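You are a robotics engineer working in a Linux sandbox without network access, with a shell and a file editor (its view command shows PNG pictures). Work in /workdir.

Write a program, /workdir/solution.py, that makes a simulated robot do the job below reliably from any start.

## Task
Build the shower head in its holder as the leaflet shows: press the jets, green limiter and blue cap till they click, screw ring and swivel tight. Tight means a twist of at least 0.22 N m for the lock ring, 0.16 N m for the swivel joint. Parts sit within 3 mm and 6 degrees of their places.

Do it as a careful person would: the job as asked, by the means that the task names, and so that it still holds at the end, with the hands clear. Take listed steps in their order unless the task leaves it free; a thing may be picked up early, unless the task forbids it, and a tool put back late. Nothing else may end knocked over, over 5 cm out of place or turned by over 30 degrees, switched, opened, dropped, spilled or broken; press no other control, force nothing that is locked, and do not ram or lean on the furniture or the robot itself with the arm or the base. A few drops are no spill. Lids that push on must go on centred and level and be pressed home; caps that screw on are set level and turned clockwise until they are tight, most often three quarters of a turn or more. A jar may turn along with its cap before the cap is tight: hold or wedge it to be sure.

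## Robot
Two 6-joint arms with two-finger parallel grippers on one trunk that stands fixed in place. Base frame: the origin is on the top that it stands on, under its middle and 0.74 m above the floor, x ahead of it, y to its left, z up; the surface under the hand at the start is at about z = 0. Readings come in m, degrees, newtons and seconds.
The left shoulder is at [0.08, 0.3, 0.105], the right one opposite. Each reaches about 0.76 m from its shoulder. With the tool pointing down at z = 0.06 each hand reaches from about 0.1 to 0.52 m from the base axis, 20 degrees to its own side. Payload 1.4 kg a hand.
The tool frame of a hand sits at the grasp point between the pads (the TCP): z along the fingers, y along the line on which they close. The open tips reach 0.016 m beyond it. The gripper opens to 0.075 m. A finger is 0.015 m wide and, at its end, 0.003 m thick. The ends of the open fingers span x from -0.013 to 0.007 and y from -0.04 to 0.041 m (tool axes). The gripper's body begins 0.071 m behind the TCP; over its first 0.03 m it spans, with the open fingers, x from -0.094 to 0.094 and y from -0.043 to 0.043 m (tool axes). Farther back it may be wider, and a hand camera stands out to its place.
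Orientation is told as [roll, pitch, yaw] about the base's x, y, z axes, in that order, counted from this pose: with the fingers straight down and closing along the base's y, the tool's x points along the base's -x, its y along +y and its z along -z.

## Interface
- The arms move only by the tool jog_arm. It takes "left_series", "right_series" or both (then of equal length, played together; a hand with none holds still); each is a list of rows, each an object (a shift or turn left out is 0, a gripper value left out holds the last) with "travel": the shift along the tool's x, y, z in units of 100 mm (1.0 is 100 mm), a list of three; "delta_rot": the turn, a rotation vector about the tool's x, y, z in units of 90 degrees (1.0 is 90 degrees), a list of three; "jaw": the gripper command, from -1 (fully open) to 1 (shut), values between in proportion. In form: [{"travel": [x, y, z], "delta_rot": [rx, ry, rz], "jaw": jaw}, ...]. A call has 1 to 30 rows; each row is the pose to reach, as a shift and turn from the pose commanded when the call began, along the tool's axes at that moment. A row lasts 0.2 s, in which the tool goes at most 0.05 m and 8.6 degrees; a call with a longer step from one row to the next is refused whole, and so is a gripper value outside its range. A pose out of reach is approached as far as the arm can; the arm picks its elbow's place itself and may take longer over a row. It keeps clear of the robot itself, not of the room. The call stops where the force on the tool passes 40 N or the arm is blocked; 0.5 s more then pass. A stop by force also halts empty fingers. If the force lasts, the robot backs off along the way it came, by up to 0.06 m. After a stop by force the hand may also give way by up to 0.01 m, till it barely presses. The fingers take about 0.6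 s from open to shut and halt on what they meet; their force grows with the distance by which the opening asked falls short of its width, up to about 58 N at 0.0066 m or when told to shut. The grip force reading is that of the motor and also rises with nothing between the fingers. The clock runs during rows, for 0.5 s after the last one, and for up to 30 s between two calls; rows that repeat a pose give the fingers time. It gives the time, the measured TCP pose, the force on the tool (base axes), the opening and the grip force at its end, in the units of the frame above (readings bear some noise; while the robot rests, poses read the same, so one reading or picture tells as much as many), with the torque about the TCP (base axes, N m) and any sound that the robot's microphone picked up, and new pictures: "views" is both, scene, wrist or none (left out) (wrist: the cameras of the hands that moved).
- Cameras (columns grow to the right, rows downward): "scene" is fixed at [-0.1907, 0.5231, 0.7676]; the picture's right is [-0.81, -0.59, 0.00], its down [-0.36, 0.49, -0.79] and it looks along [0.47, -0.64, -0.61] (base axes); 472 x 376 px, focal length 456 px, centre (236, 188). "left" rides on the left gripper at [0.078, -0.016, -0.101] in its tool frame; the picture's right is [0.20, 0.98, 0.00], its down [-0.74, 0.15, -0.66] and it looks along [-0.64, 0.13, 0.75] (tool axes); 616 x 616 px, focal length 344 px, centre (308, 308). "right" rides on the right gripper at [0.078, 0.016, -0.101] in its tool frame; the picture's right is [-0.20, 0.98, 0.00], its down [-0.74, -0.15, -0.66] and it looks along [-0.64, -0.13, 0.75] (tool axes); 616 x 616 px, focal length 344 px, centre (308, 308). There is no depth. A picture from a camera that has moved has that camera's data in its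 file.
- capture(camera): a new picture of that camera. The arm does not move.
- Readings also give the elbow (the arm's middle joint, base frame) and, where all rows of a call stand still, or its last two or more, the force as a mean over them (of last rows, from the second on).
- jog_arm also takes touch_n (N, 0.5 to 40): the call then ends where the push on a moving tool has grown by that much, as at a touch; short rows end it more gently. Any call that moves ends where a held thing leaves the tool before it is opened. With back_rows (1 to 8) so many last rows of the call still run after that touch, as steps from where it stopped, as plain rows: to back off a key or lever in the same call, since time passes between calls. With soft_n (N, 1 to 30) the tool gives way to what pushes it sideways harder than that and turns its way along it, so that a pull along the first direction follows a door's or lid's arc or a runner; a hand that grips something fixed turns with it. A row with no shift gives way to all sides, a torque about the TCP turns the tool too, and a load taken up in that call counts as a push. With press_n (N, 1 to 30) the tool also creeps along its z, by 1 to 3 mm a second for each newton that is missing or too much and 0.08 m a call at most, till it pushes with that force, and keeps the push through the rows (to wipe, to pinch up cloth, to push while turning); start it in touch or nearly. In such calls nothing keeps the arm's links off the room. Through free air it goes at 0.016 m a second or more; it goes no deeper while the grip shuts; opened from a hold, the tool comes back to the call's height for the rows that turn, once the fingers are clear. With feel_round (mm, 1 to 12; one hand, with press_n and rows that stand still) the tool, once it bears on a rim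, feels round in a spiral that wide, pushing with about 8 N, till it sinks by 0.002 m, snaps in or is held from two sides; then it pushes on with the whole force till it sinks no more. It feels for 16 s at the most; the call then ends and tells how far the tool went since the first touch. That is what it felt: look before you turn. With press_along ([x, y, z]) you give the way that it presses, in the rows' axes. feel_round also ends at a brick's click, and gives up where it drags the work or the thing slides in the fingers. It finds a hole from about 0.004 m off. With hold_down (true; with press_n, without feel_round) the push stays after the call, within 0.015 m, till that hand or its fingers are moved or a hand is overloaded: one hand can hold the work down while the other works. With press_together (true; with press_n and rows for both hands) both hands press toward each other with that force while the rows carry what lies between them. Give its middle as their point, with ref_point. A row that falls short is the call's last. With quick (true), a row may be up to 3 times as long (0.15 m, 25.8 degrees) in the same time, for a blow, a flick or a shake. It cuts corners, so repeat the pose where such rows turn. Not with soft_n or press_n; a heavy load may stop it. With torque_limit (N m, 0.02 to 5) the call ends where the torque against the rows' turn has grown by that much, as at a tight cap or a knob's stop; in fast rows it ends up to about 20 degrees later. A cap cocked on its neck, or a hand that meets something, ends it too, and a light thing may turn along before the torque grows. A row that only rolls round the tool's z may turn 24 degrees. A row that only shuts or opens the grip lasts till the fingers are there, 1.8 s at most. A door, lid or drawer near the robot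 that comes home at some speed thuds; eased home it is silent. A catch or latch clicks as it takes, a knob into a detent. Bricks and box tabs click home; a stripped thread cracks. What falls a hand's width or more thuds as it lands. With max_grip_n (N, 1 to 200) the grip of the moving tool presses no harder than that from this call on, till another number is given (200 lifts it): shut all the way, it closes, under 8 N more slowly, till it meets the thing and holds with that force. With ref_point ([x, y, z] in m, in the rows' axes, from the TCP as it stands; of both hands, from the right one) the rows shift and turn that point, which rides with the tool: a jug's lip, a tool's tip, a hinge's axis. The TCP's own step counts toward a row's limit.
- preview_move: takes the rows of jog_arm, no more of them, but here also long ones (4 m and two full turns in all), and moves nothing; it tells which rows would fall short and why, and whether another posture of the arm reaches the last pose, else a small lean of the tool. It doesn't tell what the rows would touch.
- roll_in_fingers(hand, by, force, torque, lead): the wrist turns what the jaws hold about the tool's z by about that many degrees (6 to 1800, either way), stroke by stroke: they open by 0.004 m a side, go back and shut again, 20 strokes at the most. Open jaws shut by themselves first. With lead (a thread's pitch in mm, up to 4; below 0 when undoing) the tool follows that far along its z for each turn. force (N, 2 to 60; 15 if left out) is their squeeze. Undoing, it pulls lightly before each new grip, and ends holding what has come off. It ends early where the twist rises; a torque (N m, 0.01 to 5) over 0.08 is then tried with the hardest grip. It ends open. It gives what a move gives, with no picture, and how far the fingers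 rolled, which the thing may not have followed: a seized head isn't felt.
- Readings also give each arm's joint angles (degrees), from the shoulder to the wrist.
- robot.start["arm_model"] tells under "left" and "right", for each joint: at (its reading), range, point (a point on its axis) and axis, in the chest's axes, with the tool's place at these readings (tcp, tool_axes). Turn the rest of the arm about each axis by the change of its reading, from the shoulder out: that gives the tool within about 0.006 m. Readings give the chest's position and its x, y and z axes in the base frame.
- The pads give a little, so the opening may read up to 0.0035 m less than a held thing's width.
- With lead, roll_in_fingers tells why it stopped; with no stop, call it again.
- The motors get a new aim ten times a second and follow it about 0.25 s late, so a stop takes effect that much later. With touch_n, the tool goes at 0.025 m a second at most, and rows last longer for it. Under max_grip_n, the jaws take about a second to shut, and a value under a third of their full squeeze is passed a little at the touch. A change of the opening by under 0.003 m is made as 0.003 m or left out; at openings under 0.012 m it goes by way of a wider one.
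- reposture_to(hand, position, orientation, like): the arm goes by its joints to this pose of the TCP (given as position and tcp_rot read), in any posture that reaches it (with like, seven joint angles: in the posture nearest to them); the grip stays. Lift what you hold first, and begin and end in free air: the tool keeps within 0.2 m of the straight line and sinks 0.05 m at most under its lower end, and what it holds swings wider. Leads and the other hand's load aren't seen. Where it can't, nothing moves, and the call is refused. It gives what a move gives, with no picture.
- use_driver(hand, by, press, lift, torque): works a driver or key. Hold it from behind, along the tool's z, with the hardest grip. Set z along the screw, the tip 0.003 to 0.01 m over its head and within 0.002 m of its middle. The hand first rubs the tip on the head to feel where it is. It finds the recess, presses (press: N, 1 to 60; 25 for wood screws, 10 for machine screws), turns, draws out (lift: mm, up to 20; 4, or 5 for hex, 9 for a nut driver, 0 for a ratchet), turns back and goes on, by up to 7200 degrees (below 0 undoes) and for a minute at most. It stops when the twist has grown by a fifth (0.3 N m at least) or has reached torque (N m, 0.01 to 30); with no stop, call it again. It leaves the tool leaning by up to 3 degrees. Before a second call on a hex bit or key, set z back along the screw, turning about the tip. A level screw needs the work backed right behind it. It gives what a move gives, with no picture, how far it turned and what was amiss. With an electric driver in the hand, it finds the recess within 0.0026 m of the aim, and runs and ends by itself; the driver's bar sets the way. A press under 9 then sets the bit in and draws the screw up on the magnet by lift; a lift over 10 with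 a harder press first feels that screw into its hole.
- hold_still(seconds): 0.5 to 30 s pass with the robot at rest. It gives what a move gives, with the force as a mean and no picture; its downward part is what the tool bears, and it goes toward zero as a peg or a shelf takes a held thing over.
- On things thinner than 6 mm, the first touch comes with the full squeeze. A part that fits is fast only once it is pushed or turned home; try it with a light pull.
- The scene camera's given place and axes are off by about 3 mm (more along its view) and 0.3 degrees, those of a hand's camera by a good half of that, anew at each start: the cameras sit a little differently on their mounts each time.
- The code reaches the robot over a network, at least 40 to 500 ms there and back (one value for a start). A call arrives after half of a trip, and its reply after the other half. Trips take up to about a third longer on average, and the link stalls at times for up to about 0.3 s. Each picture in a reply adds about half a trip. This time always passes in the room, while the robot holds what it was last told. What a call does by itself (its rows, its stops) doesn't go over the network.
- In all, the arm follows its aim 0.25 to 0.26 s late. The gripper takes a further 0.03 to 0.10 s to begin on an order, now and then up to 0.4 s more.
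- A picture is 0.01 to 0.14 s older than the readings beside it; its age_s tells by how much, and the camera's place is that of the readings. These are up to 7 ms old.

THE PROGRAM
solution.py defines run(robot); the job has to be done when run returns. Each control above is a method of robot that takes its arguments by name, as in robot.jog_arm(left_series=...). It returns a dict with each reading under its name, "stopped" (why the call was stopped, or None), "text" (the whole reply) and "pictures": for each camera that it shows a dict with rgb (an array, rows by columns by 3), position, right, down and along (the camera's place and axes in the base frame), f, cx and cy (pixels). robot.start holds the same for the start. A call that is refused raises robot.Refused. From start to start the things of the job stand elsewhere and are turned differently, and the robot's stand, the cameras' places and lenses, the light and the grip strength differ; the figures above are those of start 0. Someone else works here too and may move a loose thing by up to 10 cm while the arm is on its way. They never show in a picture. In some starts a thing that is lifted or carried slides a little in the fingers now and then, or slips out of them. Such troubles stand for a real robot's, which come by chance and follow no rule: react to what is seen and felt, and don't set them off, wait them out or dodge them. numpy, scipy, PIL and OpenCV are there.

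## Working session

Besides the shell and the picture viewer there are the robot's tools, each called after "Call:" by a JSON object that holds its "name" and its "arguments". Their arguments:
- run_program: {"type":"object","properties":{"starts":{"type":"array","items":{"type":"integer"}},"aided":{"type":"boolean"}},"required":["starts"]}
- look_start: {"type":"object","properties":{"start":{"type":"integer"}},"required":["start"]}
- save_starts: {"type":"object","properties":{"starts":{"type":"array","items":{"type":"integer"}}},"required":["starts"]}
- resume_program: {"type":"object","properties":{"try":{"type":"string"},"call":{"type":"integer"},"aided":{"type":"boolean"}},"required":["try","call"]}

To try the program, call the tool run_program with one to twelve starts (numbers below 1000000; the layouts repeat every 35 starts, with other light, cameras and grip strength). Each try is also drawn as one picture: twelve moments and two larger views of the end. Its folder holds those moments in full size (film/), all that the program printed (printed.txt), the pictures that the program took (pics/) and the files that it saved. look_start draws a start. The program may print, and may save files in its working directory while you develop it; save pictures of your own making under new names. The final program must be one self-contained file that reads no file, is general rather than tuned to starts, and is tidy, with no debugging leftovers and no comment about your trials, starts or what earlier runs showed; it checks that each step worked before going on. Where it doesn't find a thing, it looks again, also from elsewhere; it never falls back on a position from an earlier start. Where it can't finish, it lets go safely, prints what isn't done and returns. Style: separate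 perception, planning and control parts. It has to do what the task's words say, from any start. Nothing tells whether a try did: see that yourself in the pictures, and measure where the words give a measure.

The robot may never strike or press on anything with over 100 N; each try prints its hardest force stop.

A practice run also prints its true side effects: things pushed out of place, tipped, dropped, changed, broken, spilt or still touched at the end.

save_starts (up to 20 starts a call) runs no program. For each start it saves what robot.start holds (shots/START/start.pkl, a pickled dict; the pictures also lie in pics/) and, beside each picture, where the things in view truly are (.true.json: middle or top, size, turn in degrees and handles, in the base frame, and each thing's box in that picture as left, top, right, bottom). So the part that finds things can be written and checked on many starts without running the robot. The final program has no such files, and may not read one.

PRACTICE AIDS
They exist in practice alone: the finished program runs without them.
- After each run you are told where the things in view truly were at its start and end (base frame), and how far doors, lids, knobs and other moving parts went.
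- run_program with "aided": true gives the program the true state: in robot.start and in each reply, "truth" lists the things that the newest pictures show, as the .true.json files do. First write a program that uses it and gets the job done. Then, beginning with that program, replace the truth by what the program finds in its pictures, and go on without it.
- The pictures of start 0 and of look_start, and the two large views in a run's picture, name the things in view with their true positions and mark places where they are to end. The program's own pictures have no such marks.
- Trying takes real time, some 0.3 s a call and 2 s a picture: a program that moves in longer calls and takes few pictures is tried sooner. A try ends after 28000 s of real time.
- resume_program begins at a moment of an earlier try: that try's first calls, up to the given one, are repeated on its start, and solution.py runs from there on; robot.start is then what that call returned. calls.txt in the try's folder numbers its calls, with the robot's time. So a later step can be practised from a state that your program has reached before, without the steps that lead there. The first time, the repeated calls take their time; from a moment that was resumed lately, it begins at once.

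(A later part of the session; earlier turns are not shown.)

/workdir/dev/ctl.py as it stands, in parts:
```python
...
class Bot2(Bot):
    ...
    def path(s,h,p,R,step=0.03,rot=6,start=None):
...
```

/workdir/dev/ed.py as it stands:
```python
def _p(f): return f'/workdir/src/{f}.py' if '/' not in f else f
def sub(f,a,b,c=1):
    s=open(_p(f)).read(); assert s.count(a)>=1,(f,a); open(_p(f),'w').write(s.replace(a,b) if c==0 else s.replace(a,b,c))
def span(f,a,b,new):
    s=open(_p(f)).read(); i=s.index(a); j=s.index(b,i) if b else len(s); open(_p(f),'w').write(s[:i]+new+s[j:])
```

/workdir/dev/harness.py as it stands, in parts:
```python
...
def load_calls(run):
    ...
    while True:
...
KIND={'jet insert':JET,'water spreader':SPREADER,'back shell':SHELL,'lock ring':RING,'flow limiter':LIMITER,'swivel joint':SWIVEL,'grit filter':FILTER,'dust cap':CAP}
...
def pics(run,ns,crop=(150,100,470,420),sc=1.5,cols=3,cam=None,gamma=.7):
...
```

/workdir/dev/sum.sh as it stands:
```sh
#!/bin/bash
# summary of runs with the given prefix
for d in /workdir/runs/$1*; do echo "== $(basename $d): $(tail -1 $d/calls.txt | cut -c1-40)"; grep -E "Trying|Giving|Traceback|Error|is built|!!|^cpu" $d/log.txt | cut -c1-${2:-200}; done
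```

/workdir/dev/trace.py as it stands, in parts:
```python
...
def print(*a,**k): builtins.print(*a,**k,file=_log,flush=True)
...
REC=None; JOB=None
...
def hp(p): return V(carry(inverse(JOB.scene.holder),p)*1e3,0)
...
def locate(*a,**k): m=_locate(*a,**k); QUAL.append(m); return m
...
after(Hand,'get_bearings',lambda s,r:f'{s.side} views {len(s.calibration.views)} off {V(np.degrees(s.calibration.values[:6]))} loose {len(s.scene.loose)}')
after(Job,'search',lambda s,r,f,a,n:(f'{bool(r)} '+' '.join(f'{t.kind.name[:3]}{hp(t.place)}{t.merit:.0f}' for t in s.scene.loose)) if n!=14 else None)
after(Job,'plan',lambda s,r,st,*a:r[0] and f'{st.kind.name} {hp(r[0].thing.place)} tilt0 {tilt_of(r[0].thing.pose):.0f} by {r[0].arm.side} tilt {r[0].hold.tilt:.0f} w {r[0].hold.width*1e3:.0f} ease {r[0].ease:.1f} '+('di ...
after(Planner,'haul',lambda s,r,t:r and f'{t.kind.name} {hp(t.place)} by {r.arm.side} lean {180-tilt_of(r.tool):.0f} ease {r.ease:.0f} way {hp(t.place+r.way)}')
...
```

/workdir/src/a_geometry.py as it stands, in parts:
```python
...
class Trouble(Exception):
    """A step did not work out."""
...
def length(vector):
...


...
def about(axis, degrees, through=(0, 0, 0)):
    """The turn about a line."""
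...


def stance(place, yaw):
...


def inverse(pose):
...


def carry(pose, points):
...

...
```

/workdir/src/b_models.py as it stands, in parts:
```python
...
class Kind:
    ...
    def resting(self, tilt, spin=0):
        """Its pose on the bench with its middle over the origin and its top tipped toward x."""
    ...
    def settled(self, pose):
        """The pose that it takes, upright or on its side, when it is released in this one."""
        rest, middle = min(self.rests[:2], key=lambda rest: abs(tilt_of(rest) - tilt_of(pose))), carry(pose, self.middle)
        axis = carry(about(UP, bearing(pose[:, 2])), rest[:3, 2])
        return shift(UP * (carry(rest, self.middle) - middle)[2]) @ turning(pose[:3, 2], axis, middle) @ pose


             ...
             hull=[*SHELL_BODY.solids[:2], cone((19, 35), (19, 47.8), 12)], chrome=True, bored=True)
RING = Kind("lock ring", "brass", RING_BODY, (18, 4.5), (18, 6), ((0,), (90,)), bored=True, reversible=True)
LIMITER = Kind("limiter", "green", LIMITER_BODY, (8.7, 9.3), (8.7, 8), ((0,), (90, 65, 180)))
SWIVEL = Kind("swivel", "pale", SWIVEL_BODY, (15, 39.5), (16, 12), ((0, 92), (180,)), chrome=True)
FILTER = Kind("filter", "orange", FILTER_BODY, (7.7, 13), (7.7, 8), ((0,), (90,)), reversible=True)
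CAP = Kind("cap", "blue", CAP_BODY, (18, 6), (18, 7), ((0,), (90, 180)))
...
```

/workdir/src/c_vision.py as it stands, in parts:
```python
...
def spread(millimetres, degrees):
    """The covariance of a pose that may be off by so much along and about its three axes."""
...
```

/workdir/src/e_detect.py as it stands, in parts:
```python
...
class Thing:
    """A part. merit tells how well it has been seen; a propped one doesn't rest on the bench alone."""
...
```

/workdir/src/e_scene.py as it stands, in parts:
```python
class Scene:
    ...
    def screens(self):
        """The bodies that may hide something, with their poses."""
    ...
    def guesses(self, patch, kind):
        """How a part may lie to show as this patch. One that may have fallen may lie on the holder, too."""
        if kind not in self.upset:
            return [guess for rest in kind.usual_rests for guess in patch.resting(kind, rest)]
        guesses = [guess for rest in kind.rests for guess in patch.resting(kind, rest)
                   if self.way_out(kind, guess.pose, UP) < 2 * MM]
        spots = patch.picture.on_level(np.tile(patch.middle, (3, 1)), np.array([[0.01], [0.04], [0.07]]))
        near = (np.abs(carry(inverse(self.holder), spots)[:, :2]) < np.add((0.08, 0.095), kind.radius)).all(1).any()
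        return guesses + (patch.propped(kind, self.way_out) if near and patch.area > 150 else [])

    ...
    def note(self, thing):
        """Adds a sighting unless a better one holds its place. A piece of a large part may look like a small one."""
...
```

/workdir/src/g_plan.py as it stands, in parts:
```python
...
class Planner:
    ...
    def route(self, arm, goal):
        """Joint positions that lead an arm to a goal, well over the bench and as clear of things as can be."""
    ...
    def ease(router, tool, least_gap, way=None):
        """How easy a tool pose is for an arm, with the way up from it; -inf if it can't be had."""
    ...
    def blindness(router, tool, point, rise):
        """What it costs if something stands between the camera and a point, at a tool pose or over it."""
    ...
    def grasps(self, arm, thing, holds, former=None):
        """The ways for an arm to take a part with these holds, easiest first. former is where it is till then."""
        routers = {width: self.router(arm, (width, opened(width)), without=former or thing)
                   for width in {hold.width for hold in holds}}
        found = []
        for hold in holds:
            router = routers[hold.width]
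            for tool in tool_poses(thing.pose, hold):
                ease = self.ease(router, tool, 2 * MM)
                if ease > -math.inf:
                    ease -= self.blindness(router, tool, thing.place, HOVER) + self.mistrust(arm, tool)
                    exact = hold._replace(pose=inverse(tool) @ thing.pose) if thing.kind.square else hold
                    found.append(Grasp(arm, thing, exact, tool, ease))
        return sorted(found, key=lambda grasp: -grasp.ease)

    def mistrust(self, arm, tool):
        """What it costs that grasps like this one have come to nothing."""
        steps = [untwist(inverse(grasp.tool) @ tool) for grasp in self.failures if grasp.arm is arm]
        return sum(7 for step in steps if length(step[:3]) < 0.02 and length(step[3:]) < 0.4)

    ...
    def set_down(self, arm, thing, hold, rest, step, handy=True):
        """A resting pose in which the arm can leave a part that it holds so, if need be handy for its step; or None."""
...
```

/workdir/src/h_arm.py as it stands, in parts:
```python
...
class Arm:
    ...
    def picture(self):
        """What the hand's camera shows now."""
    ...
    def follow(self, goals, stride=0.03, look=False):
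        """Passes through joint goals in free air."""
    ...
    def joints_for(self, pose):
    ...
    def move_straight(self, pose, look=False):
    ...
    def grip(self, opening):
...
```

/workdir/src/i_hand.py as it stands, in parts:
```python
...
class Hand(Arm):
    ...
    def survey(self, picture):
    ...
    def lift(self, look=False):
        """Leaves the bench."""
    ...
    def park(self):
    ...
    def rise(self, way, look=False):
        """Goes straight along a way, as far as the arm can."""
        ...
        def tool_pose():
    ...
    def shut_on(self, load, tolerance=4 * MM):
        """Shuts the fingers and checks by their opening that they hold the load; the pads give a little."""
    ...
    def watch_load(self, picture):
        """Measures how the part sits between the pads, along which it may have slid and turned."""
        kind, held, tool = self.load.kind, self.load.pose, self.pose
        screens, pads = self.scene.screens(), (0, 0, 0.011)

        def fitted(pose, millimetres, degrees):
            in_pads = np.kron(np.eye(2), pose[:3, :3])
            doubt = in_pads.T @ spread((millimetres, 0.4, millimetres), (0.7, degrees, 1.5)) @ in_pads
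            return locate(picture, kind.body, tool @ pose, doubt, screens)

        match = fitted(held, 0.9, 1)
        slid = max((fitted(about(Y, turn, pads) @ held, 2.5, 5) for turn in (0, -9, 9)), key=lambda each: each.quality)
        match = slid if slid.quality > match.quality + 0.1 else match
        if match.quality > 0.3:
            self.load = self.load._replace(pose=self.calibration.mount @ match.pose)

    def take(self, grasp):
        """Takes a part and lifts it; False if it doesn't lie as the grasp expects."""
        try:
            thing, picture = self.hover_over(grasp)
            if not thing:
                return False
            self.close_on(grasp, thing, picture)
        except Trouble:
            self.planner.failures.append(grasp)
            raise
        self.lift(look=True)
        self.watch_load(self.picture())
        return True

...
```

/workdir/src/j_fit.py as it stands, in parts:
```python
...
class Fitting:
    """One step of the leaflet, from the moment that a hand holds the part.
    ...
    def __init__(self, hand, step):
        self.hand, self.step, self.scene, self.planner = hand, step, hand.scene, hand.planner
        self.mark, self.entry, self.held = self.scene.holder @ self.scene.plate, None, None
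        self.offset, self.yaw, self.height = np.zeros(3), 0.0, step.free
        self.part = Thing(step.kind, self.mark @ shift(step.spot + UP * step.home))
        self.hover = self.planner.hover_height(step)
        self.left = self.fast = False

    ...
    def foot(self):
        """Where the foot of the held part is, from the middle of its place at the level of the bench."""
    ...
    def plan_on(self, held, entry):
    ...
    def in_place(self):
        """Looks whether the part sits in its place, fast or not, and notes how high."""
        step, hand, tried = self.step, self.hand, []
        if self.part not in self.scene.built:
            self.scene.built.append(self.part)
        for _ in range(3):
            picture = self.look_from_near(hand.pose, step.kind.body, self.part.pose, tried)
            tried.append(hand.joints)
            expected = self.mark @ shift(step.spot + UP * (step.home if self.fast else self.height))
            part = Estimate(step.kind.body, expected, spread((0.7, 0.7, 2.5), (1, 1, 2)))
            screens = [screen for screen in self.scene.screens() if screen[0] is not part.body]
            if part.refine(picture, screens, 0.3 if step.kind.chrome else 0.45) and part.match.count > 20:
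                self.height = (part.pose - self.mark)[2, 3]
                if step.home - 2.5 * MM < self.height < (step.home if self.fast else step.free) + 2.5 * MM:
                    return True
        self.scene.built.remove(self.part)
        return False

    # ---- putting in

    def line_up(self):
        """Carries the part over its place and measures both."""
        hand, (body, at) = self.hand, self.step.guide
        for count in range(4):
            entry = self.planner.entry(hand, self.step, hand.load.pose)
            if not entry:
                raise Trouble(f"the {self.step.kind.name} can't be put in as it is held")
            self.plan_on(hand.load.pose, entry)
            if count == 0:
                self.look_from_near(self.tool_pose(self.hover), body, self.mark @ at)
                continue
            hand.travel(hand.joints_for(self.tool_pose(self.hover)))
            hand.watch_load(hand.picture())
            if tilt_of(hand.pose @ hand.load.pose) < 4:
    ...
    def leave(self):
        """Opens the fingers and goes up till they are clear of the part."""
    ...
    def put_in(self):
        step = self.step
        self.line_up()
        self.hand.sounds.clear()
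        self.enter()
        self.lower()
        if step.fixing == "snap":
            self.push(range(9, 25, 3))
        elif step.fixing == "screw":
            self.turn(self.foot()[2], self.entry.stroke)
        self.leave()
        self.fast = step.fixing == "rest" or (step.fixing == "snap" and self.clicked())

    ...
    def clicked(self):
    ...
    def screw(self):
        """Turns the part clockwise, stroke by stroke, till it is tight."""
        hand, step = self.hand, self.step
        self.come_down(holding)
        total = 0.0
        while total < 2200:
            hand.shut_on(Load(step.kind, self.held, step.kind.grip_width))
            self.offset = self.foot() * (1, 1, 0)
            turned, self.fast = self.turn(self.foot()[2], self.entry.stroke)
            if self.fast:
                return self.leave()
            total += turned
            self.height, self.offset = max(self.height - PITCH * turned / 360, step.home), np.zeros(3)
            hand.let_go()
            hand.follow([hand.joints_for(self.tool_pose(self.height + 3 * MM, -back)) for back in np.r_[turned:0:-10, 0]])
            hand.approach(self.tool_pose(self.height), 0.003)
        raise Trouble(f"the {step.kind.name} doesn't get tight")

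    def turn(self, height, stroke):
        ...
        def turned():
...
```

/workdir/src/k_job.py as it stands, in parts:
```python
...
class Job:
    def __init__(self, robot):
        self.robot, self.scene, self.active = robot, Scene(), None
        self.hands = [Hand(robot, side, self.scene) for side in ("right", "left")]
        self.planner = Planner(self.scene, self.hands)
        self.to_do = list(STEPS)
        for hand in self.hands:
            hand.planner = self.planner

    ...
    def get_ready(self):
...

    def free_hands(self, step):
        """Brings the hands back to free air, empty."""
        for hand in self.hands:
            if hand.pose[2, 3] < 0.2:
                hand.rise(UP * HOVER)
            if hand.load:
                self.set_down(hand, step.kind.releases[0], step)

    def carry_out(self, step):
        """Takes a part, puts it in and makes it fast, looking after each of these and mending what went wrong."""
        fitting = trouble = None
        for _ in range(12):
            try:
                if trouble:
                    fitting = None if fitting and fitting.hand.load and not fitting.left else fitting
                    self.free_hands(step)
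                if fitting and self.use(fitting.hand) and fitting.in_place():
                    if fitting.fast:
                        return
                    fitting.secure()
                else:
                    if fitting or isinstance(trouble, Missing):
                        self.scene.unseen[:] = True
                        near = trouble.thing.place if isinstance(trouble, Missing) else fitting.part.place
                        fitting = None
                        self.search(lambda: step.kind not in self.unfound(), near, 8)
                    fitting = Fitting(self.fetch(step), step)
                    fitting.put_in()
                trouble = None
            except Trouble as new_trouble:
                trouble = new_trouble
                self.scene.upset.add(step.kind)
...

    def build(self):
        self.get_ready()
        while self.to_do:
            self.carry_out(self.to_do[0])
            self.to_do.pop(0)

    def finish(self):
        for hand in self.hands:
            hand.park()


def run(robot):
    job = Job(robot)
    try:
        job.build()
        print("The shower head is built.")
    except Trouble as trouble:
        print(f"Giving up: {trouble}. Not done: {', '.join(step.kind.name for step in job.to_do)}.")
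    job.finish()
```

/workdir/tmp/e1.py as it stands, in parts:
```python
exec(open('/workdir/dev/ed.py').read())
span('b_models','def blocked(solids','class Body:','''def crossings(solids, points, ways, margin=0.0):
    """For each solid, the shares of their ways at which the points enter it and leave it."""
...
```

```bash
cd /workdir; cat > tmp/e2.py <<'E'
exec(open('/workdir/dev/ed.py').read())
# take: clear of the stem
sub('i_hand','''        self.lift(look=True)
        self.watch_load(self.picture())''','''        if thing.propped:
            self.rise(UP * max(0.11 - thing.pose[2, 3], 0.02), look=True)
        else:
            self.lift(look=True)
        self.watch_load(self.picture())''')
span('i_hand','        match = fitted(held, 0.9, 1)','        if match.quality > 0.3:\n            self.load','''        match = fitted(held, 0.9, 1)
        others = [about(Y, turn, pads) @ held for turn in (0, -9, 9)]
        if kind.square and match.quality < 0.5:
            others += [held @ about(UP, spin) for spin in range(-45, 45, 6)]
        slid = max((fitted(pose, 2.5, 5) for pose in others), key=lambda each: each.quality)
        match = slid if slid.quality > match.quality + 0.1 else match
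''')
sub('j_fit','self.left = self.fast = False','self.left, self.fast = False, step.fixing == "rest"')
sub('j_fit','''        self.fast = step.fixing == "rest" or (step.fixing == "snap" and self.clicked())''','''        self.fast |= step.fixing == "snap" and self.clicked()''')
sub('j_fit','''        self.scene.built.remove(self.part)
        return False
''','''        self.scene.built.remove(self.part)
        self.scene.upset.add(step.kind)
        hand.survey(picture)
        if step.kind.bored:
            self.look_on_stem(picture)
        return False

    def look_on_stem(self, picture):
        """Notes the part as loose if it hangs on the stem, too high or turned."""
        kind, doubt = self.step.kind, spread((1, 1, 3), (3, 3, 5)) + picture.doubt(self.mark)
        poses = [self.mark @ stance(UP * height, yaw) for height in np.arange(self.step.free + 4 * MM, 0.1, 8 * MM)
                 for yaw in (range(0, 90, 10) if kind.square else (0,))]
        match = max((locate(picture, kind.body, pose, doubt, self.scene.screens()) for pose in poses),
                    key=lambda match: match.quality * (match.count > 40))
        pose = picture.pose @ match.pose
        if match.quality > 0.55 and (pose - self.mark)[2, 3] > self.step.free + 2 * MM:
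            self.scene.note(Thing(kind, pose, 100, propped=True))
''')
sub('g_plan','''                ease = self.ease(router, tool, 2 * MM)
                if ease > -math.inf:
                    ease -= self.blindness(router, tool, thing.place, HOVER) + self.mistrust(arm, tool)
''','''                ease = self.ease(router, tool, 2 * MM) - self.mistrust(arm, tool)
                if ease > -math.inf:
                    ease -= self.blindness(router, tool, thing.place, HOVER)
''')
sub('g_plan','''        return sum(7 for step in steps if length(step[:3]) < 0.02 and length(step[3:]) < 0.4)''','''        count = sum(length(step[:3]) < 0.02 and length(step[3:]) < 0.4 for step in steps)
        return 7 * count if count < 3 else math.inf''')
span('k_job','    def free_hands(self, step):','    def carry_out','''    def free_hand(self, hand):
        """Brings a hand back to free air, empty."""
        if hand.pose[2, 3] < 0.2:
            hand.rise(UP * HOVER)
        if hand.load:
            self.set_down(hand, hand.load.kind.releases[0], self.to_do[0])

''')
sub('k_job','''                    self.free_hands(step)''','''                    for hand in self.hands:
                        self.free_hand(hand)''')
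span('k_job','    def build(self):',None,'''    def build(self):
        self.get_ready()
        while self.to_do:
            self.carry_out(self.to_do[0])
            self.to_do.pop(0)
            self.scene.upset &= {step.kind for step in self.to_do}

    def finish(self):
        """Sets down what is still held and takes the hands away from the work."""
        for hand in sorted(self.hands * 3, key=lambda hand: hand is not self.active) if self.planner.able else ():
            with contextlib.suppress(Trouble):
                self.free_hand(hand)
                hand.park()


def run(robot):
    job = Job(robot)
    try:
        job.build()
        print("The shower head is built.")
    except Trouble as trouble:
        print(f"Giving up: {trouble}. Not done: {', '.join(step.kind.name for step in job.to_do)}.")
    finally:
        job.finish()
''')
E
python3 tmp/e2.py
cat >> dev/trace.py <<'E'
# ---- fault injection (dev only)
INJ=json.load(open('/workdir/dev/inject.json')) if os.path.exists('/workdir/dev/inject.json') else None
if INJ:
    _rng=np.random.default_rng(int(time.time()*1e3)%2**31); _drops={}
    def _lu(old):
        def new(s):
            key=id(s.step); hand=s.hand
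            if _drops.get(key,0)<INJ.get(s.step.kind.name,0):
                _drops[key]=_drops.get(key,0)+1
                entry=s.planner.entry(hand,s.step,hand.load.pose)
                if entry:
                    s.plan_on(hand.load.pose,entry); route=[hand.joints,*s.planner.route(hand,hand.joints_for(s.tool_pose(s.hover)))]
                    pts=[q_ for a,b in zip(route,route[1:]) for q_ in np.linspace(a,b,25)[1:]]
                    D=np.array([length(carry(inverse(s.scene.holder),(hand.calibration.pose(q_)@hand.load.pose)[:3,3])[:2]) for q_ in pts])
                    lo,hi=INJ['range']; want=_rng.uniform(lo,hi+s.step.kind.radius*1e3)/1e3; i=int(np.abs(D-want).argmin())
                    hand.follow([r for k,r in enumerate(route[1:]) if (k+1)*24<=i]+[pts[i]])
                    at=hp((hand.pose@hand.load.pose)[:3,3]); hand.grip(OPEN); REC.hold_still(seconds=1.5); REC.capture(camera='scene')
                    T=[t for t in REC.truth if KIND.get(t['name']) is s.step.kind]
                    print(f"#{REC.n} DROP {s.step.kind.name} from {at} -> "+' '.join(f"{hp(np.array(t['centre']))}/{t.get('tilt')}" for t in T))
                    hand.grip(0)
            return old(s)
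        return new
    Fitting.line_up=_lu(Fitting.line_up)
E
sed -i 's/"Trying|Giving/"DROP|Trying|Giving/' dev/sum.sh
sed -i "s/{hp(r\[0\].thing.place)} tilt0/{hp(r[0].thing.place)}{'P'*r[0].thing.propped} {tr(st.kind,r[0].thing.place,.02)} tilt0/; s/{t.kind.name\[:3\]}{hp(t.place)}{t.merit:.0f}' for t in s.scene.loose)) if n/{t.kind.name[:3]}{hp(t.place)}{t.merit:.0f}{\"P\"*t.propped}' for t in s.scene.loose if n==10 or t.kind in s.scene.upset)) if n/" dev/trace.py
echo '{"range":[10,80],"jet":1,"lock ring":1,"limiter":1,"filter":1,"cap":1,"swivel":1}' > dev/inject.json; python3 -c "exec(open('/workdir/dev/trace.py').read()); import builtins; builtins.print([len(k.attitudes) for k in KINDS])"; rm -f log.txt
```

```text
[186, 105, 630, 105, 186, 186, 105, 186]
```

Call:
{"name": "run_program", "arguments": {"starts": [0,1], "aided": true}}

```text
start 0: the program ran to its end; ended at 4431 s after 1617 calls; force stops 0; side effects: none; picture: runs/048_start0/film.png
truly, at the start (base frame, m): water spreader middle [0.205, 0.003, 0.007], turned -6.0 degrees; back shell middle [0.333, -0.458, 0.024], turned -99.0 degrees; grit filter middle [0.276, -0.101, 0.011], turned -126.0 degrees; jet insert middle [0.138, -0.223, 0.01], turned -20.0 degrees; jet insert middle [0.398, 0.168, 0.01], turned -61.0 degrees; jet insert middle [0.158, -0.088, 0.01], turned 179.0 degrees; jet insert middle [0.18, -0.166, 0.01], turned 125.0 degrees; lock ring middle [0.462, -0.468, 0.006], turned -149.0 degrees; flow limiter middle [0.236, -0.438, 0.008], turned 113.0 degrees; dust cap middle [0.377, -0.01, 0.009], turned 96.0 degrees; shower face plate middle [0.31, -0.258, 0.053], turned -90.0 degrees; leaflet middle [0.578, -0.191, 0.133], turned -94.0 degrees
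truly, at the end (base frame, m): water spreader middle [0.311, -0.259, 0.041], turned -70.0 degrees; back shell middle [0.31, -0.258, 0.044], turned -90.0 degrees; grit filter middle [0.276, -0.101, 0.011], turned -126.0 degrees; jet insert middle [0.344, -0.293, 0.024], turned -110.0 degrees; jet insert middle [0.276, -0.225, 0.023], turned 126.0 degrees; jet insert middle [0.344, -0.225, 0.023], turned 126.0 degrees; jet insert middle [0.276, -0.293, 0.023], turned 44.0 degrees; lock ring middle [0.31, -0.259, 0.074], turned 28.0 degrees; flow limiter middle [0.236, -0.438, 0.008], turned 113.0 degrees; swivel joint middle [0.17, -0.501, 0.016], turned -4.0 degrees; dust cap middle [0.377, -0.01, 0.009], turned 96.0 degrees

start 1: the program ran to its end; ended at 1242 s after 413 calls; force stops 0; side effects: none; picture: runs/048_start1/film.png
truly, at the start (base frame, m): water spreader middle [0.408, 0.056, 0.007], turned -57.0 degrees; back shell middle [0.445, -0.277, 0.024], turned 91.0 degrees; grit filter middle [0.386, 0.318, 0.011], turned 23.0 degrees; jet insert middle [0.565, 0.233, 0.01], turned 103.0 degrees; jet insert middle [0.476, -0.106, 0.01], turned -128.0 degrees; jet insert middle [0.224, -0.163, 0.01], turned 57.0 degrees; jet insert middle [0.278, 0.178, 0.01], turned 101.0 degrees; lock ring middle [0.327, -0.332, 0.006], turned -41.0 degrees; flow limiter middle [0.493, -0.386, 0.008], turned 14.0 degrees; swivel joint middle [0.235, -0.236, 0.016], turned -48.0 degrees; dust cap middle [0.31, 0.079, 0.009], turned 54.0 degrees; shower face plate middle [0.36, -0.108, 0.053], turned -90.0 degrees; leaflet middle [0.637, -0.086, 0.133], turned -86.0 degrees
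truly, at the end (base frame, m): water spreader middle [0.408, 0.056, 0.007], turned -57.0 degrees; back shell middle [0.445, -0.277, 0.024], turned 91.0 degrees; grit filter middle [0.386, 0.318, 0.011], turned 23.0 degrees; jet insert middle [0.393, -0.074, 0.023], turned -121.0 degrees; jet insert middle [0.325, -0.075, 0.023], turned 34.0 degrees; jet insert middle [0.326, -0.143, 0.023], turned -42.0 degrees; lock ring middle [0.327, -0.332, 0.006], turned -41.0 degrees; flow limiter middle [0.493, -0.386, 0.008], turned 14.0 degrees; swivel joint middle [0.235, -0.236, 0.016], turned -48.0 degrees; dust cap middle [0.31, 0.079, 0.009], turned 54.0 degrees
```

```bash
cd /workdir; dev/sum.sh 048 150 | head -70
```

```text
== 048_start0: 1617 4431.4 s jog_arm
#32 DROP jet from (15 79 95) -> (-173 28 10)/0 (87 419 10)/0 (-153 163 10)/0 (117 225 10)/180
Trying again: the jet slipped out of the fingers.
#75 DROP jet from (-45 34 46) -> (-11 19 33)/59 (87 419 10)/0 (32 27 23)/0 (117 225 10)/180
Trying again: the jet slipped out of the fingers.
#177 DROP jet from (-5 -94 94) -> (-36 27 23)/0 (146 -186 13)/104
Trying again: the jet slipped out of the fingers.
Trying again: no jet lies where it can be taken.
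Trying again: no jet was found.
#298 DROP jet from (35 -35 41) -> (32 -42 24)/0 (-36 26 23)/0 (32 26 23)/0 (-36 -42 23)/0
Trying again: the jet slipped out of the fingers.
Trying again: the spreader isn't where it was seen.
#365 DROP lock ring from (15 -14 145) -> (107 -123 6)/180
Trying again: the lock ring slipped out of the fingers.
Trying again: the lock ring wasn't gripped as planned.
Trying again: the lock ring wasn't gripped as planned.
Trying again: the lock ring doesn't get tight.
Trying again: the lock ring doesn't get tight.
Trying again: the lock ring doesn't get tight.
Trying again: the lock ring doesn't get tight.
Trying again: the lock ring doesn't get tight.
Trying again: the lock ring doesn't get tight.
Trying again: the lock ring doesn't get tight.
Trying again: the lock ring doesn't get tight.
Giving up: the lock ring doesn't get tight. Not done: lock ring, limiter, swivel, filter, cap.
cpu 293
== 048_start1: 413 1241.5 s jog_arm
#32 DROP jet from (-7 43 113) -> (203 341 10)/0 (115 2 10)/0 (8 299 10)/0 (-84 285 10)/0
Trying again: the jet slipped out of the fingers.
#74 DROP jet from (-36 36 40) -> (203 341 10)/0 (33 34 23)/0 (8 299 10)/0 (-30 -12 33)/104
Trying again: the jet slipped out of the fingers.
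#123 DROP jet from (-60 33 116) -> (-442 365 10)/180 (32 34 23)/0 (-36 33 23)/0
Trying again: the jet slipped out of the fingers.
Trying again: no jet was found.
Trying again: no jet was found.
Trying again: no jet was found.
Trying again: no jet was found.
Trying again: no jet was found.
Trying again: no jet was found.
Trying again: no jet was found.
Trying again: no jet was found.
Trying again: no jet was found.
Trying again: no jet was found.
Trying again: no jet was found.
Trying again: no jet was found.
Giving up: no jet was found. Not done: jet, spreader, shell, lock ring, limiter, swivel, filter, cap.
cpu 435
```

```bash
cd /workdir; grep -vE "sight_mark|  load" runs/048_start0/log.txt | cut -c1-170 | awk '/^#75 DROP/,/^#470/' | head -100
```

```text
#75 DROP jet from (-45 34 46) -> (-11 19 33)/59 (87 419 10)/0 (32 27 23)/0 (117 225 10)/180
Trying again: the jet slipped out of the fingers.
#80 in_place jet False fast False h 1.0 q0.94/84  [4s]
#80 search True jet(89 425 10)20 jet(121 232 9)23 jet(-10 26 32)17P
#80 plan jet (89 425 10) T(87 419 10)/0 tilt0 0 by left tilt 0 w 22 ease 25.2 relay to 0 [10s]
#87 close_on (-0.2 0.0 28.5) ax(0.1 -0.0) q0.90/71 w 0.0203
#93 put_down (-200 350 0) now jet(-200 351 11)43/0 T(-200 345 10)/0
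#93 plan jet (-200 351 11) T(-200 345 10)/0 tilt0 0 by right tilt 20 w 22 ease 38.4 direct
#100 close_on (6.7 0.0 29.1) ax(-19.3 -0.0) q0.88/82 w 0.0203
#103 line_up yaw -51 stroke 0 ease 15.6
#105 enter (-0.2 0.2 -6.0)
#109 push True F [0.2, -0.8, 15.4] (-0.4 0.1 -0.6)
#113 in_place jet True fast True h 0.0 q0.87/46 T(-36 27 23)/0
#113 plan jet (121 232 9) T(117 225 10)/180 tilt0 180 by right tilt -150 w 27 ease 24.3 relay to 104 [6s]
#120 close_on (-2.5 0.0 7.4) ax(28.7 -0.0) q0.88/92 w 0.0252
#127 put_down (-180 -340 15) now jet(-166 -322 13)25/104 T(-167 -330 13)/103
#127 plan jet (-166 -322 13) T(-167 -330 13)/103 tilt0 104 by right tilt 108 w 27 ease 25.5 relay to 104
#136 close_on (6.6 -0.0 11.8) ax(-54.5 0.0) q0.88/71 w 0.0252
#142 put_down (-210 -340 15) now jet(-201 -340 13)42/104 T(-203 -347 13)/103
#142 plan jet (-201 -340 13) T(-203 -347 13)/103 tilt0 104 by right tilt 72 w 22 ease 21.4 relay to 16
#148 close_on (18.7 -0.0 20.1) ax(-54.6 0.0) q0.81/86 w 0.0203
#154 put_down (-191 -337 15) now jet(-200 -340 13)33/104 T(-202 -348 13)/103
#154 plan jet (-200 -340 13) T(-202 -348 13)/103 tilt0 104 by right tilt 72 w 22 ease 21.4 relay to 16
#160 close_on (19.0 -0.0 20.0) ax(-54.4 0.0) q0.67/85 w 0.0203
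#166 put_down (-200 -337 2) now jet(-201 -337 10)56/0 T(-203 -344 10)/0
#166 plan jet (-201 -337 10) T(-203 -344 10)/0 tilt0 0 by right tilt 0 w 22 ease 49.9 direct
#172 close_on (-0.5 -0.0 29.4) ax(0.3 0.0) q0.91/69 w 0.0204
#177 DROP jet from (-5 -94 94) -> (-36 27 23)/0 (146 -186 13)/104
Trying again: the jet slipped out of the fingers.
#182 in_place jet False fast False h 1.0 q0.95/67 
#182 search True jet(-10 26 32)17P jet(147 -179 13)20
#182 haul jet (147 -179 13) by right lean 25 ease 10 way (108 -156 13) [4s]
#190 drag jet(-10 26 32)17/57 T(-36 27 23)/0 jet(124 -157 12)42/104 T(123 -163 13)/104
#190 plan jet (124 -157 12) T(123 -163 13)/104 tilt0 104 by right tilt 114 w 27 ease 20.9 relay to 104
#197 close_on (5.9 0.0 10.3) ax(-52.3 -0.0) q0.79/70 w 0.0253
#203 put_down (-180 -340 15) now jet(-170 -338 13)42/104 T(-173 -345 13)/104
#203 plan jet (-170 -338 13) T(-173 -345 13)/104 tilt0 104 by right tilt 72 w 22 ease 19.4 relay to 16
#210 close_on (19.3 -0.0 18.8) ax(-54.6 0.0) q0.84/87 w 0.0204
#216 put_down (-161 -337 15) now jet(-170 -342 13)34/104 T(-171 -350 13)/104
#216 plan jet (-170 -342 13) T(-171 -350 13)/104 tilt0 104 by right tilt 72 w 22 ease 21.1 relay to 16
#222 close_on (19.0 0.0 19.9) ax(-54.5 -0.0) q0.71/86 w 0.0204
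#228 put_down (-171 -338 2) now jet(-172 -337 10)57/0 T(-174 -344 10)/0
#228 plan jet (-172 -337 10) T(-174 -344 10)/0 tilt0 0 by right tilt 0 w 22 ease 49.9 direct
#233 close_on (-0.1 -0.0 29.6) ax(-0.0 0.0) q0.87/69 w 0.0204
#236 line_up yaw -101 stroke 0 ease 24.2
#238 enter (-0.4 -1.2 -5.3)
#243 push True F [0.5, 1.6, 16.6] (-0.7 -2.7 -0.6)
#247 in_place jet True fast True h 0.1 q0.77/42 T(-35 -41 23)/0
Trying again: no jet lies where it can be taken.
Trying again: no jet was found.
#274 plan jet (-10 25 34)P T(-11 18 33)/59 tilt0 61 by right tilt 54 w 22 ease 9.0 relay to 0
#281 close_on (16.5 -0.0 25.3) ax(-44.3 0.0) q0.66/41 w 0.0203
#288 put_down (-170 -340 0) now jet(-169 -344 10)51/0 T(-170 -352 10)/0
#288 plan jet (-169 -344 10) T(-170 -352 10)/0 tilt0 0 by right tilt 0 w 22 ease 51.6 direct
#293 close_on (0.6 -0.0 29.8) ax(-0.1 0.0) q0.90/69 w 0.0203
#298 DROP jet from (35 -35 41) -> (32 -42 24)/0 (-36 26 23)/0 (32 26 23)/0 (-36 -42 23)/0
Trying again: the jet slipped out of the fingers.
#301 in_place jet True fast False h 1.2 q0.77/65 T(32 -42 24)/0
#305 come_down tilt 0 stroke 0 q0.81/69 mark (-0.2 -0.1 -0.2)
#306 push True F [0.9, 0.8, 4.6] (-0.3 0.6 -2.6)
#310 in_place jet True fast True h 1.0 q0.77/71 T(32 -42 24)/0
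#310 plan spreader (-105 261 7) T(-106 254 7)/0 tilt0 0 by right tilt 10 w 32 ease 41.8 direct
Trying again: the spreader isn't where it was seen.
#314 search True spr(-161 335 7)32
#314 plan spreader (-161 335 7) T(-164 326 7)/0 tilt0 0 by right tilt 10 w 32 ease 41.3 direct
#323 close_on (3.5 -0.0 22.3) ax(-10.0 0.0) q0.75/184 w 0.0307
#326 line_up yaw 9 stroke 0 ease 18.1
#328 enter (0.2 0.1 -6.5)
#334 in_place spreader True fast True h -0.4 q0.81/157 T(-2 -8 41)/0
#334 plan shell (22 -201 24) T(22 -207 24)/0 tilt0 0 by right tilt 10 w 38 ease 45.3 direct
#342 close_on (7.4 -0.0 55.0) ax(-9.3 0.0) q0.59/270 w 0.035
#345 line_up yaw 79 stroke 0 ease 19.5
#347 enter (-0.4 -0.3 -6.3)
#353 in_place shell True fast True h -0.3 q0.75/217 T(-1 -8 44)/0
#353 plan lock ring (152 -211 6) T(151 -217 6)/0 tilt0 0 by right tilt 10 w 36 ease 47.9 direct
#360 close_on (1.8 -0.0 21.5) ax(-10.0 0.0) q0.71/134 w 0.0348
#365 DROP lock ring from (15 -14 145) -> (107 -123 6)/180
Trying again: the lock ring slipped out of the fingers.
#368 in_place lock ring True fast False h 2.5 q0.49/101 
#372 come_down tilt 0 stroke 120 q0.47/98 mark (-1.2 -1.4 -0.1)
Trying again: the lock ring wasn't gripped as planned.
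#376 in_place lock ring True fast False h 0.8 q0.53/94 
#382 come_down tilt 0 stroke 120 q0.50/97 mark (-0.7 -2.1 0.3)
Trying again: the lock ring wasn't gripped as planned.
#388 in_place lock ring False fast False h -5.9 q0.34/118 
#389 search True loc(109 -115 6)25
#389 plan lock ring (109 -115 6) T(107 -123 6)/180 tilt0 0 by right tilt 10 w 36 ease 50.1 direct
#400 close_on (1.5 0.0 20.8) ax(-9.6 -0.0) q0.69/134 w 0.0343
#403 line_up yaw 69 stroke 120 ease 27.7
#405 enter (-0.0 0.1 -8.0)
#408   turn 120 False (0.7 -2.5 -0.7) w 0.0343 T (0.02)
#412 in_place lock ring True fast False h 1.4 q0.77/97 T(-2 -8 74)/180
#415 come_down tilt 0 stroke 120 q0.81/95 mark (-0.8 -2.4 -1.6)
#417   turn 120 False (-0.4 2.1 1.0) w 0.0347 T (0.04)
#424   turn 120 False (-0.3 2.3 0.2) w 0.0326 T (0.04)
#430   turn 120 False (-0.1 2.3 0.1) w 0.0344 T (0.08)
#437   turn 120 False (-0.2 2.1 -0.2) w 0.0348 T (0.06)
#444   turn 120 False (0.4 1.9 -0.4) w 0.0325 T (0.03)
#451   turn 120 False (-0.1 2.2 -1.0) w 0.0346 T (0.02)
#459   turn 119 False (0.0 1.9 -1.8) w 0.0346 T (0.01)
```

```bash
cd /workdir; python3 -c "
exec(open('/workdir/dev/harness.py').read())
C=load_calls('048_start0'); print([n for n in C if C[n][2]['pictures'] and 352<n<402])
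ns=[n for n in C if 'right' in C[n][2]['pictures'] and (353<n<360 or 389<n<400)]
pics('048_start0',[ns[0],ns[1],ns[2],ns[3],ns[4],ns[5]],crop=(220,170,420,370),sc=1.8,cols=3,gamma=.7)"; cat runs/04[3-7]*/log.txt | grep "in_place .* True fast" | sed -E 's/.*in_place (.*) True fast.* q([0-9.]+).*/\1 \2/' | awk '{k=$1; v=$NF; a[k]=a[k]" "v} END{for(k in a) print k, a[k]}' | python3 -c "
import sys,numpy as np
for l in sys.stdin:
    k,*v=l.split(); v=np.array(v,float); print(k,len(v),np.sort(v)[:6],np.median(v))"
```

```text
[353, 354, 355, 359, 361, 365, 368, 369, 376, 377, 386, 387, 388, 389, 390, 391, 394, 399, 401]
lock 10 [0.78 0.84 0.9  0.9  0.91 0.93] 0.92
limiter 5 [0.89 0.94 0.94 0.98 0.98] 0.94
cap 5 [0.96 0.96 0.96 0.98 0.99] 0.96
swivel 10 [0.7  0.73 0.73 0.73 0.77 0.78] 0.775
spreader 7 [0.66 0.7  0.71 0.72 0.73 0.81] 0.72
jet 36 [0.69 0.71 0.74 0.74 0.74 0.75] 0.81
shell 5 [0.75 0.81 0.84 0.86 0.88] 0.84
filter 5 [0.81 0.83 0.84 0.84 0.93] 0.84
```

View /workdir/tmp/a.png

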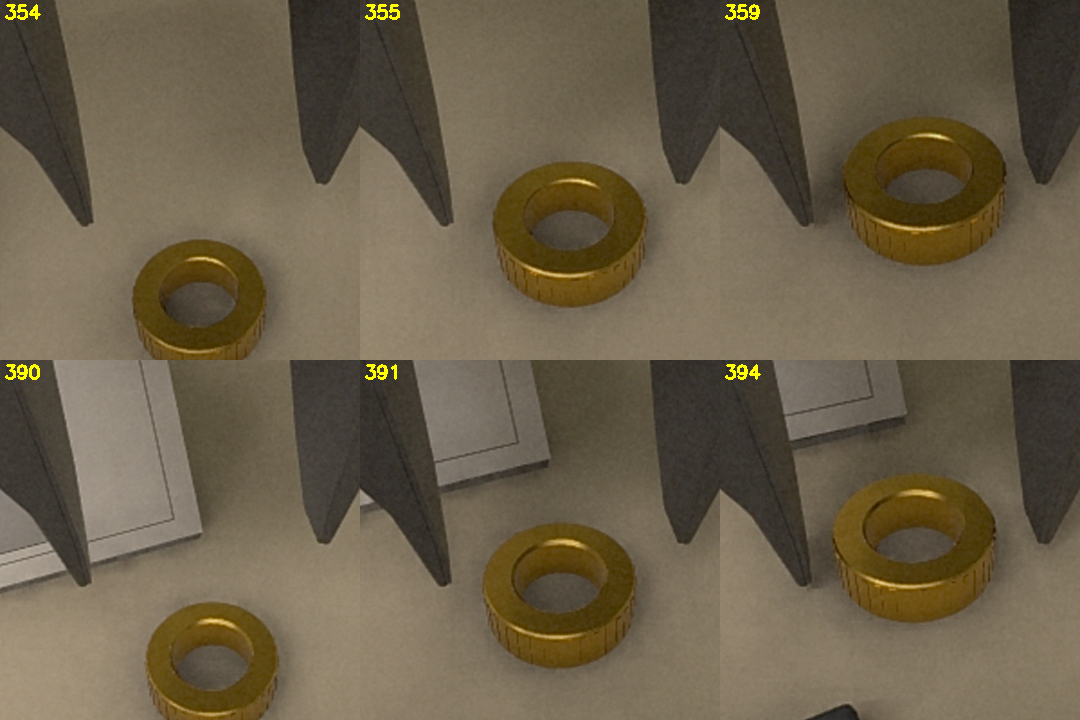

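```bash
cd /workdir; cat > tmp/e3.py <<'E'
exec(open('/workdir/dev/ed.py').read())
sub('j_fit','0.3 if step.kind.chrome else 0.45) and','0.45 if step.kind.colour == "pale" else 0.6) and')
sub('j_fit','while total < 2200:','while total < 1400:')
sub('j_fit','''        raise Trouble(f"the {step.kind.name} doesn't get tight")
''','''        self.pull_off()
        raise Trouble(f"the {step.kind.name} doesn't get tight")

    def pull_off(self):
        """Tries the part with a light pull. If it comes, it hasn't taken the thread; a ring is then upside down."""
        hand, kind = self.hand, self.step.kind
        hand.shut_on(Load(kind, self.held, kind.grip_width))
        before = self.foot()[2]
        hand.move_straight(self.tool_pose(before + 0.018))
        if self.foot()[2] < before + 0.011:
            return self.leave()
        self.scene.built.remove(self.part)
        self.left = False
        hand.move_straight(self.tool_pose(self.hover))
        if kind.reversible:
            hand.load = hand.load._replace(pose=self.held @ about(Y, 180, kind.middle))
''')
sub('b_models','(18, 6), ((0,), (90,)), bored','(18, 6), ((0,), (90, 180)), bored')
sub('b_models','(7.7, 8), ((0,), (90,)), rev','(7.7, 8), ((0,), (90, 180)), rev')
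sub('b_models','min(self.rests[:2], key','min(self.rests[:2] + self.rests[-1:], key')
sub('b_models','''The pose that it takes, upright or on its side, when''','''The pose that it takes, on an end or on its side, when''')
sub('e_scene','''for rest in kind.rests for guess in patch.resting(kind, rest)
''','''for rest in kind.rests[:2 if kind.reversible else None] for guess in patch.resting(kind, rest)
''')
E
python3 tmp/e3.py; echo '{"range":[10,80],"lock ring":2,"limiter":1,"filter":2,"cap":1,"swivel":1}' > dev/inject.json
```

```text
(no output)
```

Call:
{"name": "run_program", "arguments": {"starts": [2,3,4,5], "aided": true}}

```text
start 2: the program ran to its end; ended at 2855 s after 1034 calls; force stops 1, the hardest at 40 N; side effects: sh cap on the floor; picture: runs/049_start2/film.png
truly, at the start (base frame, m): water spreader middle [0.357, -0.038, 0.007], turned -156.0 degrees; back shell middle [0.265, -0.424, 0.024], turned -91.0 degrees; jet insert middle [0.41, 0.159, 0.01], turned -34.0 degrees; jet insert middle [0.249, 0.055, 0.01], turned 94.0 degrees; jet insert middle [0.143, -0.239, 0.01], turned 173.0 degrees; jet insert middle [0.317, 0.063, 0.01], turned -159.0 degrees; swivel joint middle [0.144, -0.477, 0.016], turned -178.0 degrees; dust cap middle [0.234, -0.02, 0.009], turned 103.0 degrees; shower face plate middle [0.31, -0.208, 0.053], turned -90.0 degrees; leaflet middle [0.599, -0.227, 0.133], turned -91.0 degrees
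truly, at the end (base frame, m): back shell middle [0.31, -0.208, 0.044], turned -1.0 degrees; lock ring middle [0.31, -0.208, 0.074], turned -90.0 degrees; swivel joint middle [0.31, -0.208, 0.111], turned 55.0 degrees

start 3: the program ran to its end; ended at 1669 s after 647 calls; force stops 0; side effects: none; picture: runs/049_start3/film.png
truly, at the start (base frame, m): water spreader middle [0.411, 0.146, 0.007], turned -79.0 degrees; back shell middle [0.41, -0.331, 0.024], turned -108.0 degrees; grit filter middle [0.478, -0.132, 0.011], turned -86.0 degrees; jet insert middle [0.355, 0.258, 0.01], turned -164.0 degrees; jet insert middle [0.213, 0.064, 0.01], turned -4.0 degrees; jet insert middle [0.22, 0.169, 0.01], turned -46.0 degrees; jet insert middle [0.268, 0.045, 0.01], turned -104.0 degrees; lock ring middle [0.154, -0.348, 0.006], turned 66.0 degrees; flow limiter middle [0.24, -0.136, 0.008], turned 118.0 degrees; swivel joint middle [0.379, -0.467, 0.016], turned 53.0 degrees; dust cap middle [0.35, 0.049, 0.009], turned -33.0 degrees; shower face plate middle [0.36, -0.108, 0.053], turned -90.0 degrees; leaflet middle [0.64, -0.061, 0.133], turned -85.0 degrees
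truly, at the end (base frame, m): back shell middle [0.36, -0.108, 0.044], turned -90.0 degrees; grit filter middle [0.478, -0.132, 0.011], turned -86.0 degrees; lock ring middle [0.187, -0.028, 0.006], turned 7.0 degrees; flow limiter middle [0.24, -0.136, 0.008], turned 118.0 degrees; swivel joint middle [0.379, -0.467, 0.016], turned 53.0 degrees; dust cap middle [0.35, 0.049, 0.009], turned -33.0 degrees

start 4: the program ran to its end; ended at 1685 s after 616 calls; force stops 0; side effects: none; picture: runs/049_start4/film.png
truly, at the start (base frame, m): water spreader middle [0.411, 0.074, 0.007], turned 126.0 degrees; back shell middle [0.457, -0.364, 0.024], turned -93.0 degrees; grit filter middle [0.468, 0.199, 0.011], turned -50.0 degrees; jet insert middle [0.224, -0.067, 0.01], turned 88.0 degrees; jet insert middle [0.396, 0.252, 0.01], turned -147.0 degrees; jet insert middle [0.295, 0.015, 0.01], turned -66.0 degrees; jet insert middle [0.236, 0.247, 0.01], turned -9.0 degrees; lock ring middle [0.18, -0.347, 0.006], turned 173.0 degrees; flow limiter middle [0.223, -0.14, 0.008], turned 116.0 degrees; swivel joint middle [0.345, -0.261, 0.016], turned -119.0 degrees; dust cap middle [0.373, 0.185, 0.009], turned -99.0 degrees; shower face plate middle [0.36, -0.108, 0.053], turned -90.0 degrees; leaflet middle [0.637, -0.131, 0.133], turned -91.0 degrees
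truly, at the end (base frame, m): back shell middle [0.359, -0.108, 0.044], turned -90.0 degrees; grit filter middle [0.468, 0.199, 0.011], turned -50.0 degrees; lock ring middle [0.36, -0.109, 0.074], turned 127.0 degrees; flow limiter middle [0.223, -0.14, 0.008], turned 116.0 degrees; swivel joint middle [0.397, -0.309, 0.016], turned 132.0 degrees; dust cap middle [0.373, 0.185, 0.009], turned -99.0 degrees

start 5: the program ran to its end; ended at 1407 s after 528 calls; force stops 0; side effects: sh limiter on the floor; picture: runs/049_start5/film.png
truly, at the start (base frame, m): water spreader middle [0.402, 0.125, 0.007], turned -66.0 degrees; back shell middle [0.366, -0.365, 0.024], turned -7.0 degrees; grit filter middle [0.355, 0.036, 0.011], turned -170.0 degrees; jet insert middle [0.426, 0.213, 0.01], turned -58.0 degrees; jet insert middle [0.243, -0.053, 0.01], turned 82.0 degrees; jet insert middle [0.23, -0.216, 0.01], turned -68.0 degrees; jet insert middle [0.498, 0.258, 0.01], turned 105.0 degrees; flow limiter middle [0.261, -0.314, 0.008], turned 156.0 degrees; swivel joint middle [0.203, -0.311, 0.016], turned 36.0 degrees; dust cap middle [0.199, -0.115, 0.009], turned -22.0 degrees; shower face plate middle [0.36, -0.108, 0.053], turned -90.0 degrees; leaflet middle [0.646, -0.124, 0.133], turned -87.0 degrees
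truly, at the end (base frame, m): back shell middle [0.36, -0.108, 0.044], turned -1.0 degrees; grit filter middle [0.355, 0.036, 0.011], turned -170.0 degrees; lock ring middle [0.36, -0.108, 0.074], turned 9.0 degrees; swivel joint middle [0.203, -0.311, 0.016], turned 36.0 degrees; dust cap middle [0.199, -0.115, 0.009], turned -22.0 degrees
```

```bash
cd /workdir; dev/sum.sh 049 150 | uniq -c | cut -c5-
```

```text
  1 == 049_start2: 1034 2855.1 s jog_arm
  1 Trying again: the jet isn't where it was seen.
  1 #175 DROP lock ring from (-12 -18 122) -> (-40 -213 6)/180
  1 Trying again: the lock ring slipped out of the fingers.
  1 Trying again: the lock ring wasn't gripped as planned.
  1       #202 !! heard: thud | stopped in row 10 (right hand): the held thing left the tool; the commanded pose is now the measured one
  1 Trying again: the lock ring slipped out of the fingers.
  1 Trying again: the lock ring doesn't get tight.
  1 Trying again: no lock ring lies where it can be taken.
  1       #340 !! heard: thud | stopped in row 10 (right hand): the held thing left the tool; the commanded pose is now the measured one
  1 Trying again: the lock ring slipped out of the fingers.
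  1 #470 DROP limiter from (51 -42 122) -> (131 -36 9)/90
  1 Trying again: the limiter slipped out of the fingers.
  1       #498 !! stopped in row 1 (right hand): the force on the tool passed its limit at 40 N (the readings are from after the stop); the commanded pose
  1 Trying again: the limiter slipped out of the fingers.
  1 #563 DROP swivel from (13 -30 127) -> (-69 -225 27)/180
  1 Trying again: the swivel slipped out of the fingers.
  1       #702 !! heard: thud
  1 #704 DROP filter from (-16 14 162) -> (-207 86 8)/90
  1 Trying again: the filter slipped out of the fingers.
  1       #762 !! heard: thud
  1 #764 DROP filter from (-21 76 174) -> (68 282 8)/90
  1 Trying again: the filter slipped out of the fingers.
  1 #811 DROP cap from (2 11 171) -> (211 915 -731)/180
  1 Trying again: the cap slipped out of the fingers.
 11 Trying again: no cap was found.
  1 Giving up: no cap was found. Not done: cap.
  1 cpu 606
  1 == 049_start3: 647 1669.1 s jog_arm
  1       #178 !! stopped in row 8 (right hand): the held thing left the tool; the commanded pose is now the measured one
  1 Trying again: the lock ring slipped out of the fingers.
  1 #201 DROP lock ring from (-49 -85 122) -> (-34 -248 17)/90
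  1 Trying again: the lock ring slipped out of the fingers.
  1 #233 DROP lock ring from (5 -18 117) -> (81 -175 6)/180
  1 Trying again: the lock ring slipped out of the fingers.
  1 Trying again: the lock ring doesn't get tight.
  1 Trying again: no lock ring lies where it can be taken.
  1 Trying again: the lock ring doesn't get tight.
  1 Trying again: no lock ring lies where it can be taken.
  1 Trying again: the lock ring doesn't get tight.
  1 Trying again: no lock ring lies where it can be taken.
  1 Giving up: no lock ring lies where it can be taken. Not done: lock ring, limiter, swivel, filter, cap.
  1 cpu 362
  1 == 049_start4: 616 1685.3 s jog_arm
  1 Trying again: the jet has been moved.
  1 #160 DROP lock ring from (-4 -20 115) -> (-56 -207 6)/180
  1 Trying again: the lock ring slipped out of the fingers.
  1 #179 DROP lock ring from (1 -19 118) -> (-341 -398 17)/90
  1 Trying again: the lock ring slipped out of the fingers.
  1 Trying again: the lock ring doesn't get tight.
  1 Trying again: no lock ring lies where it can be taken.
  1 Trying again: the lock ring doesn't get tight.
  1 Trying again: no lock ring lies where it can be taken.
  1 Trying again: the lock ring doesn't get tight.
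  1 Trying again: no lock ring lies where it can be taken.
  1 Giving up: the lock ring doesn't get fast in its place. Not done: lock ring, limiter, swivel, filter, cap.
  1 cpu 390
  1 == 049_start5: 528 1407.0 s jog_arm
  1 Trying again: the jet has been moved.
  1       #169 !! heard: thud
  1 #171 DROP lock ring from (3 -79 119) -> (19 -271 6)/180
  1 Trying again: the lock ring slipped out of the fingers.
  1 #189 DROP lock ring from (32 -73 140) -> (166 -92 6)/0
  1 Trying again: the lock ring slipped out of the fingers.
  1 #307 DROP limiter from (-1 -18 117) -> (306 -716 -146)/66
  1       #308 !! heard: thud, thud
  1 Trying again: the limiter slipped out of the fingers.
 11 Trying again: no limiter was found.
  1 Giving up: no limiter was found. Not done: limiter, swivel, filter, cap.
  1 cpu 389
```

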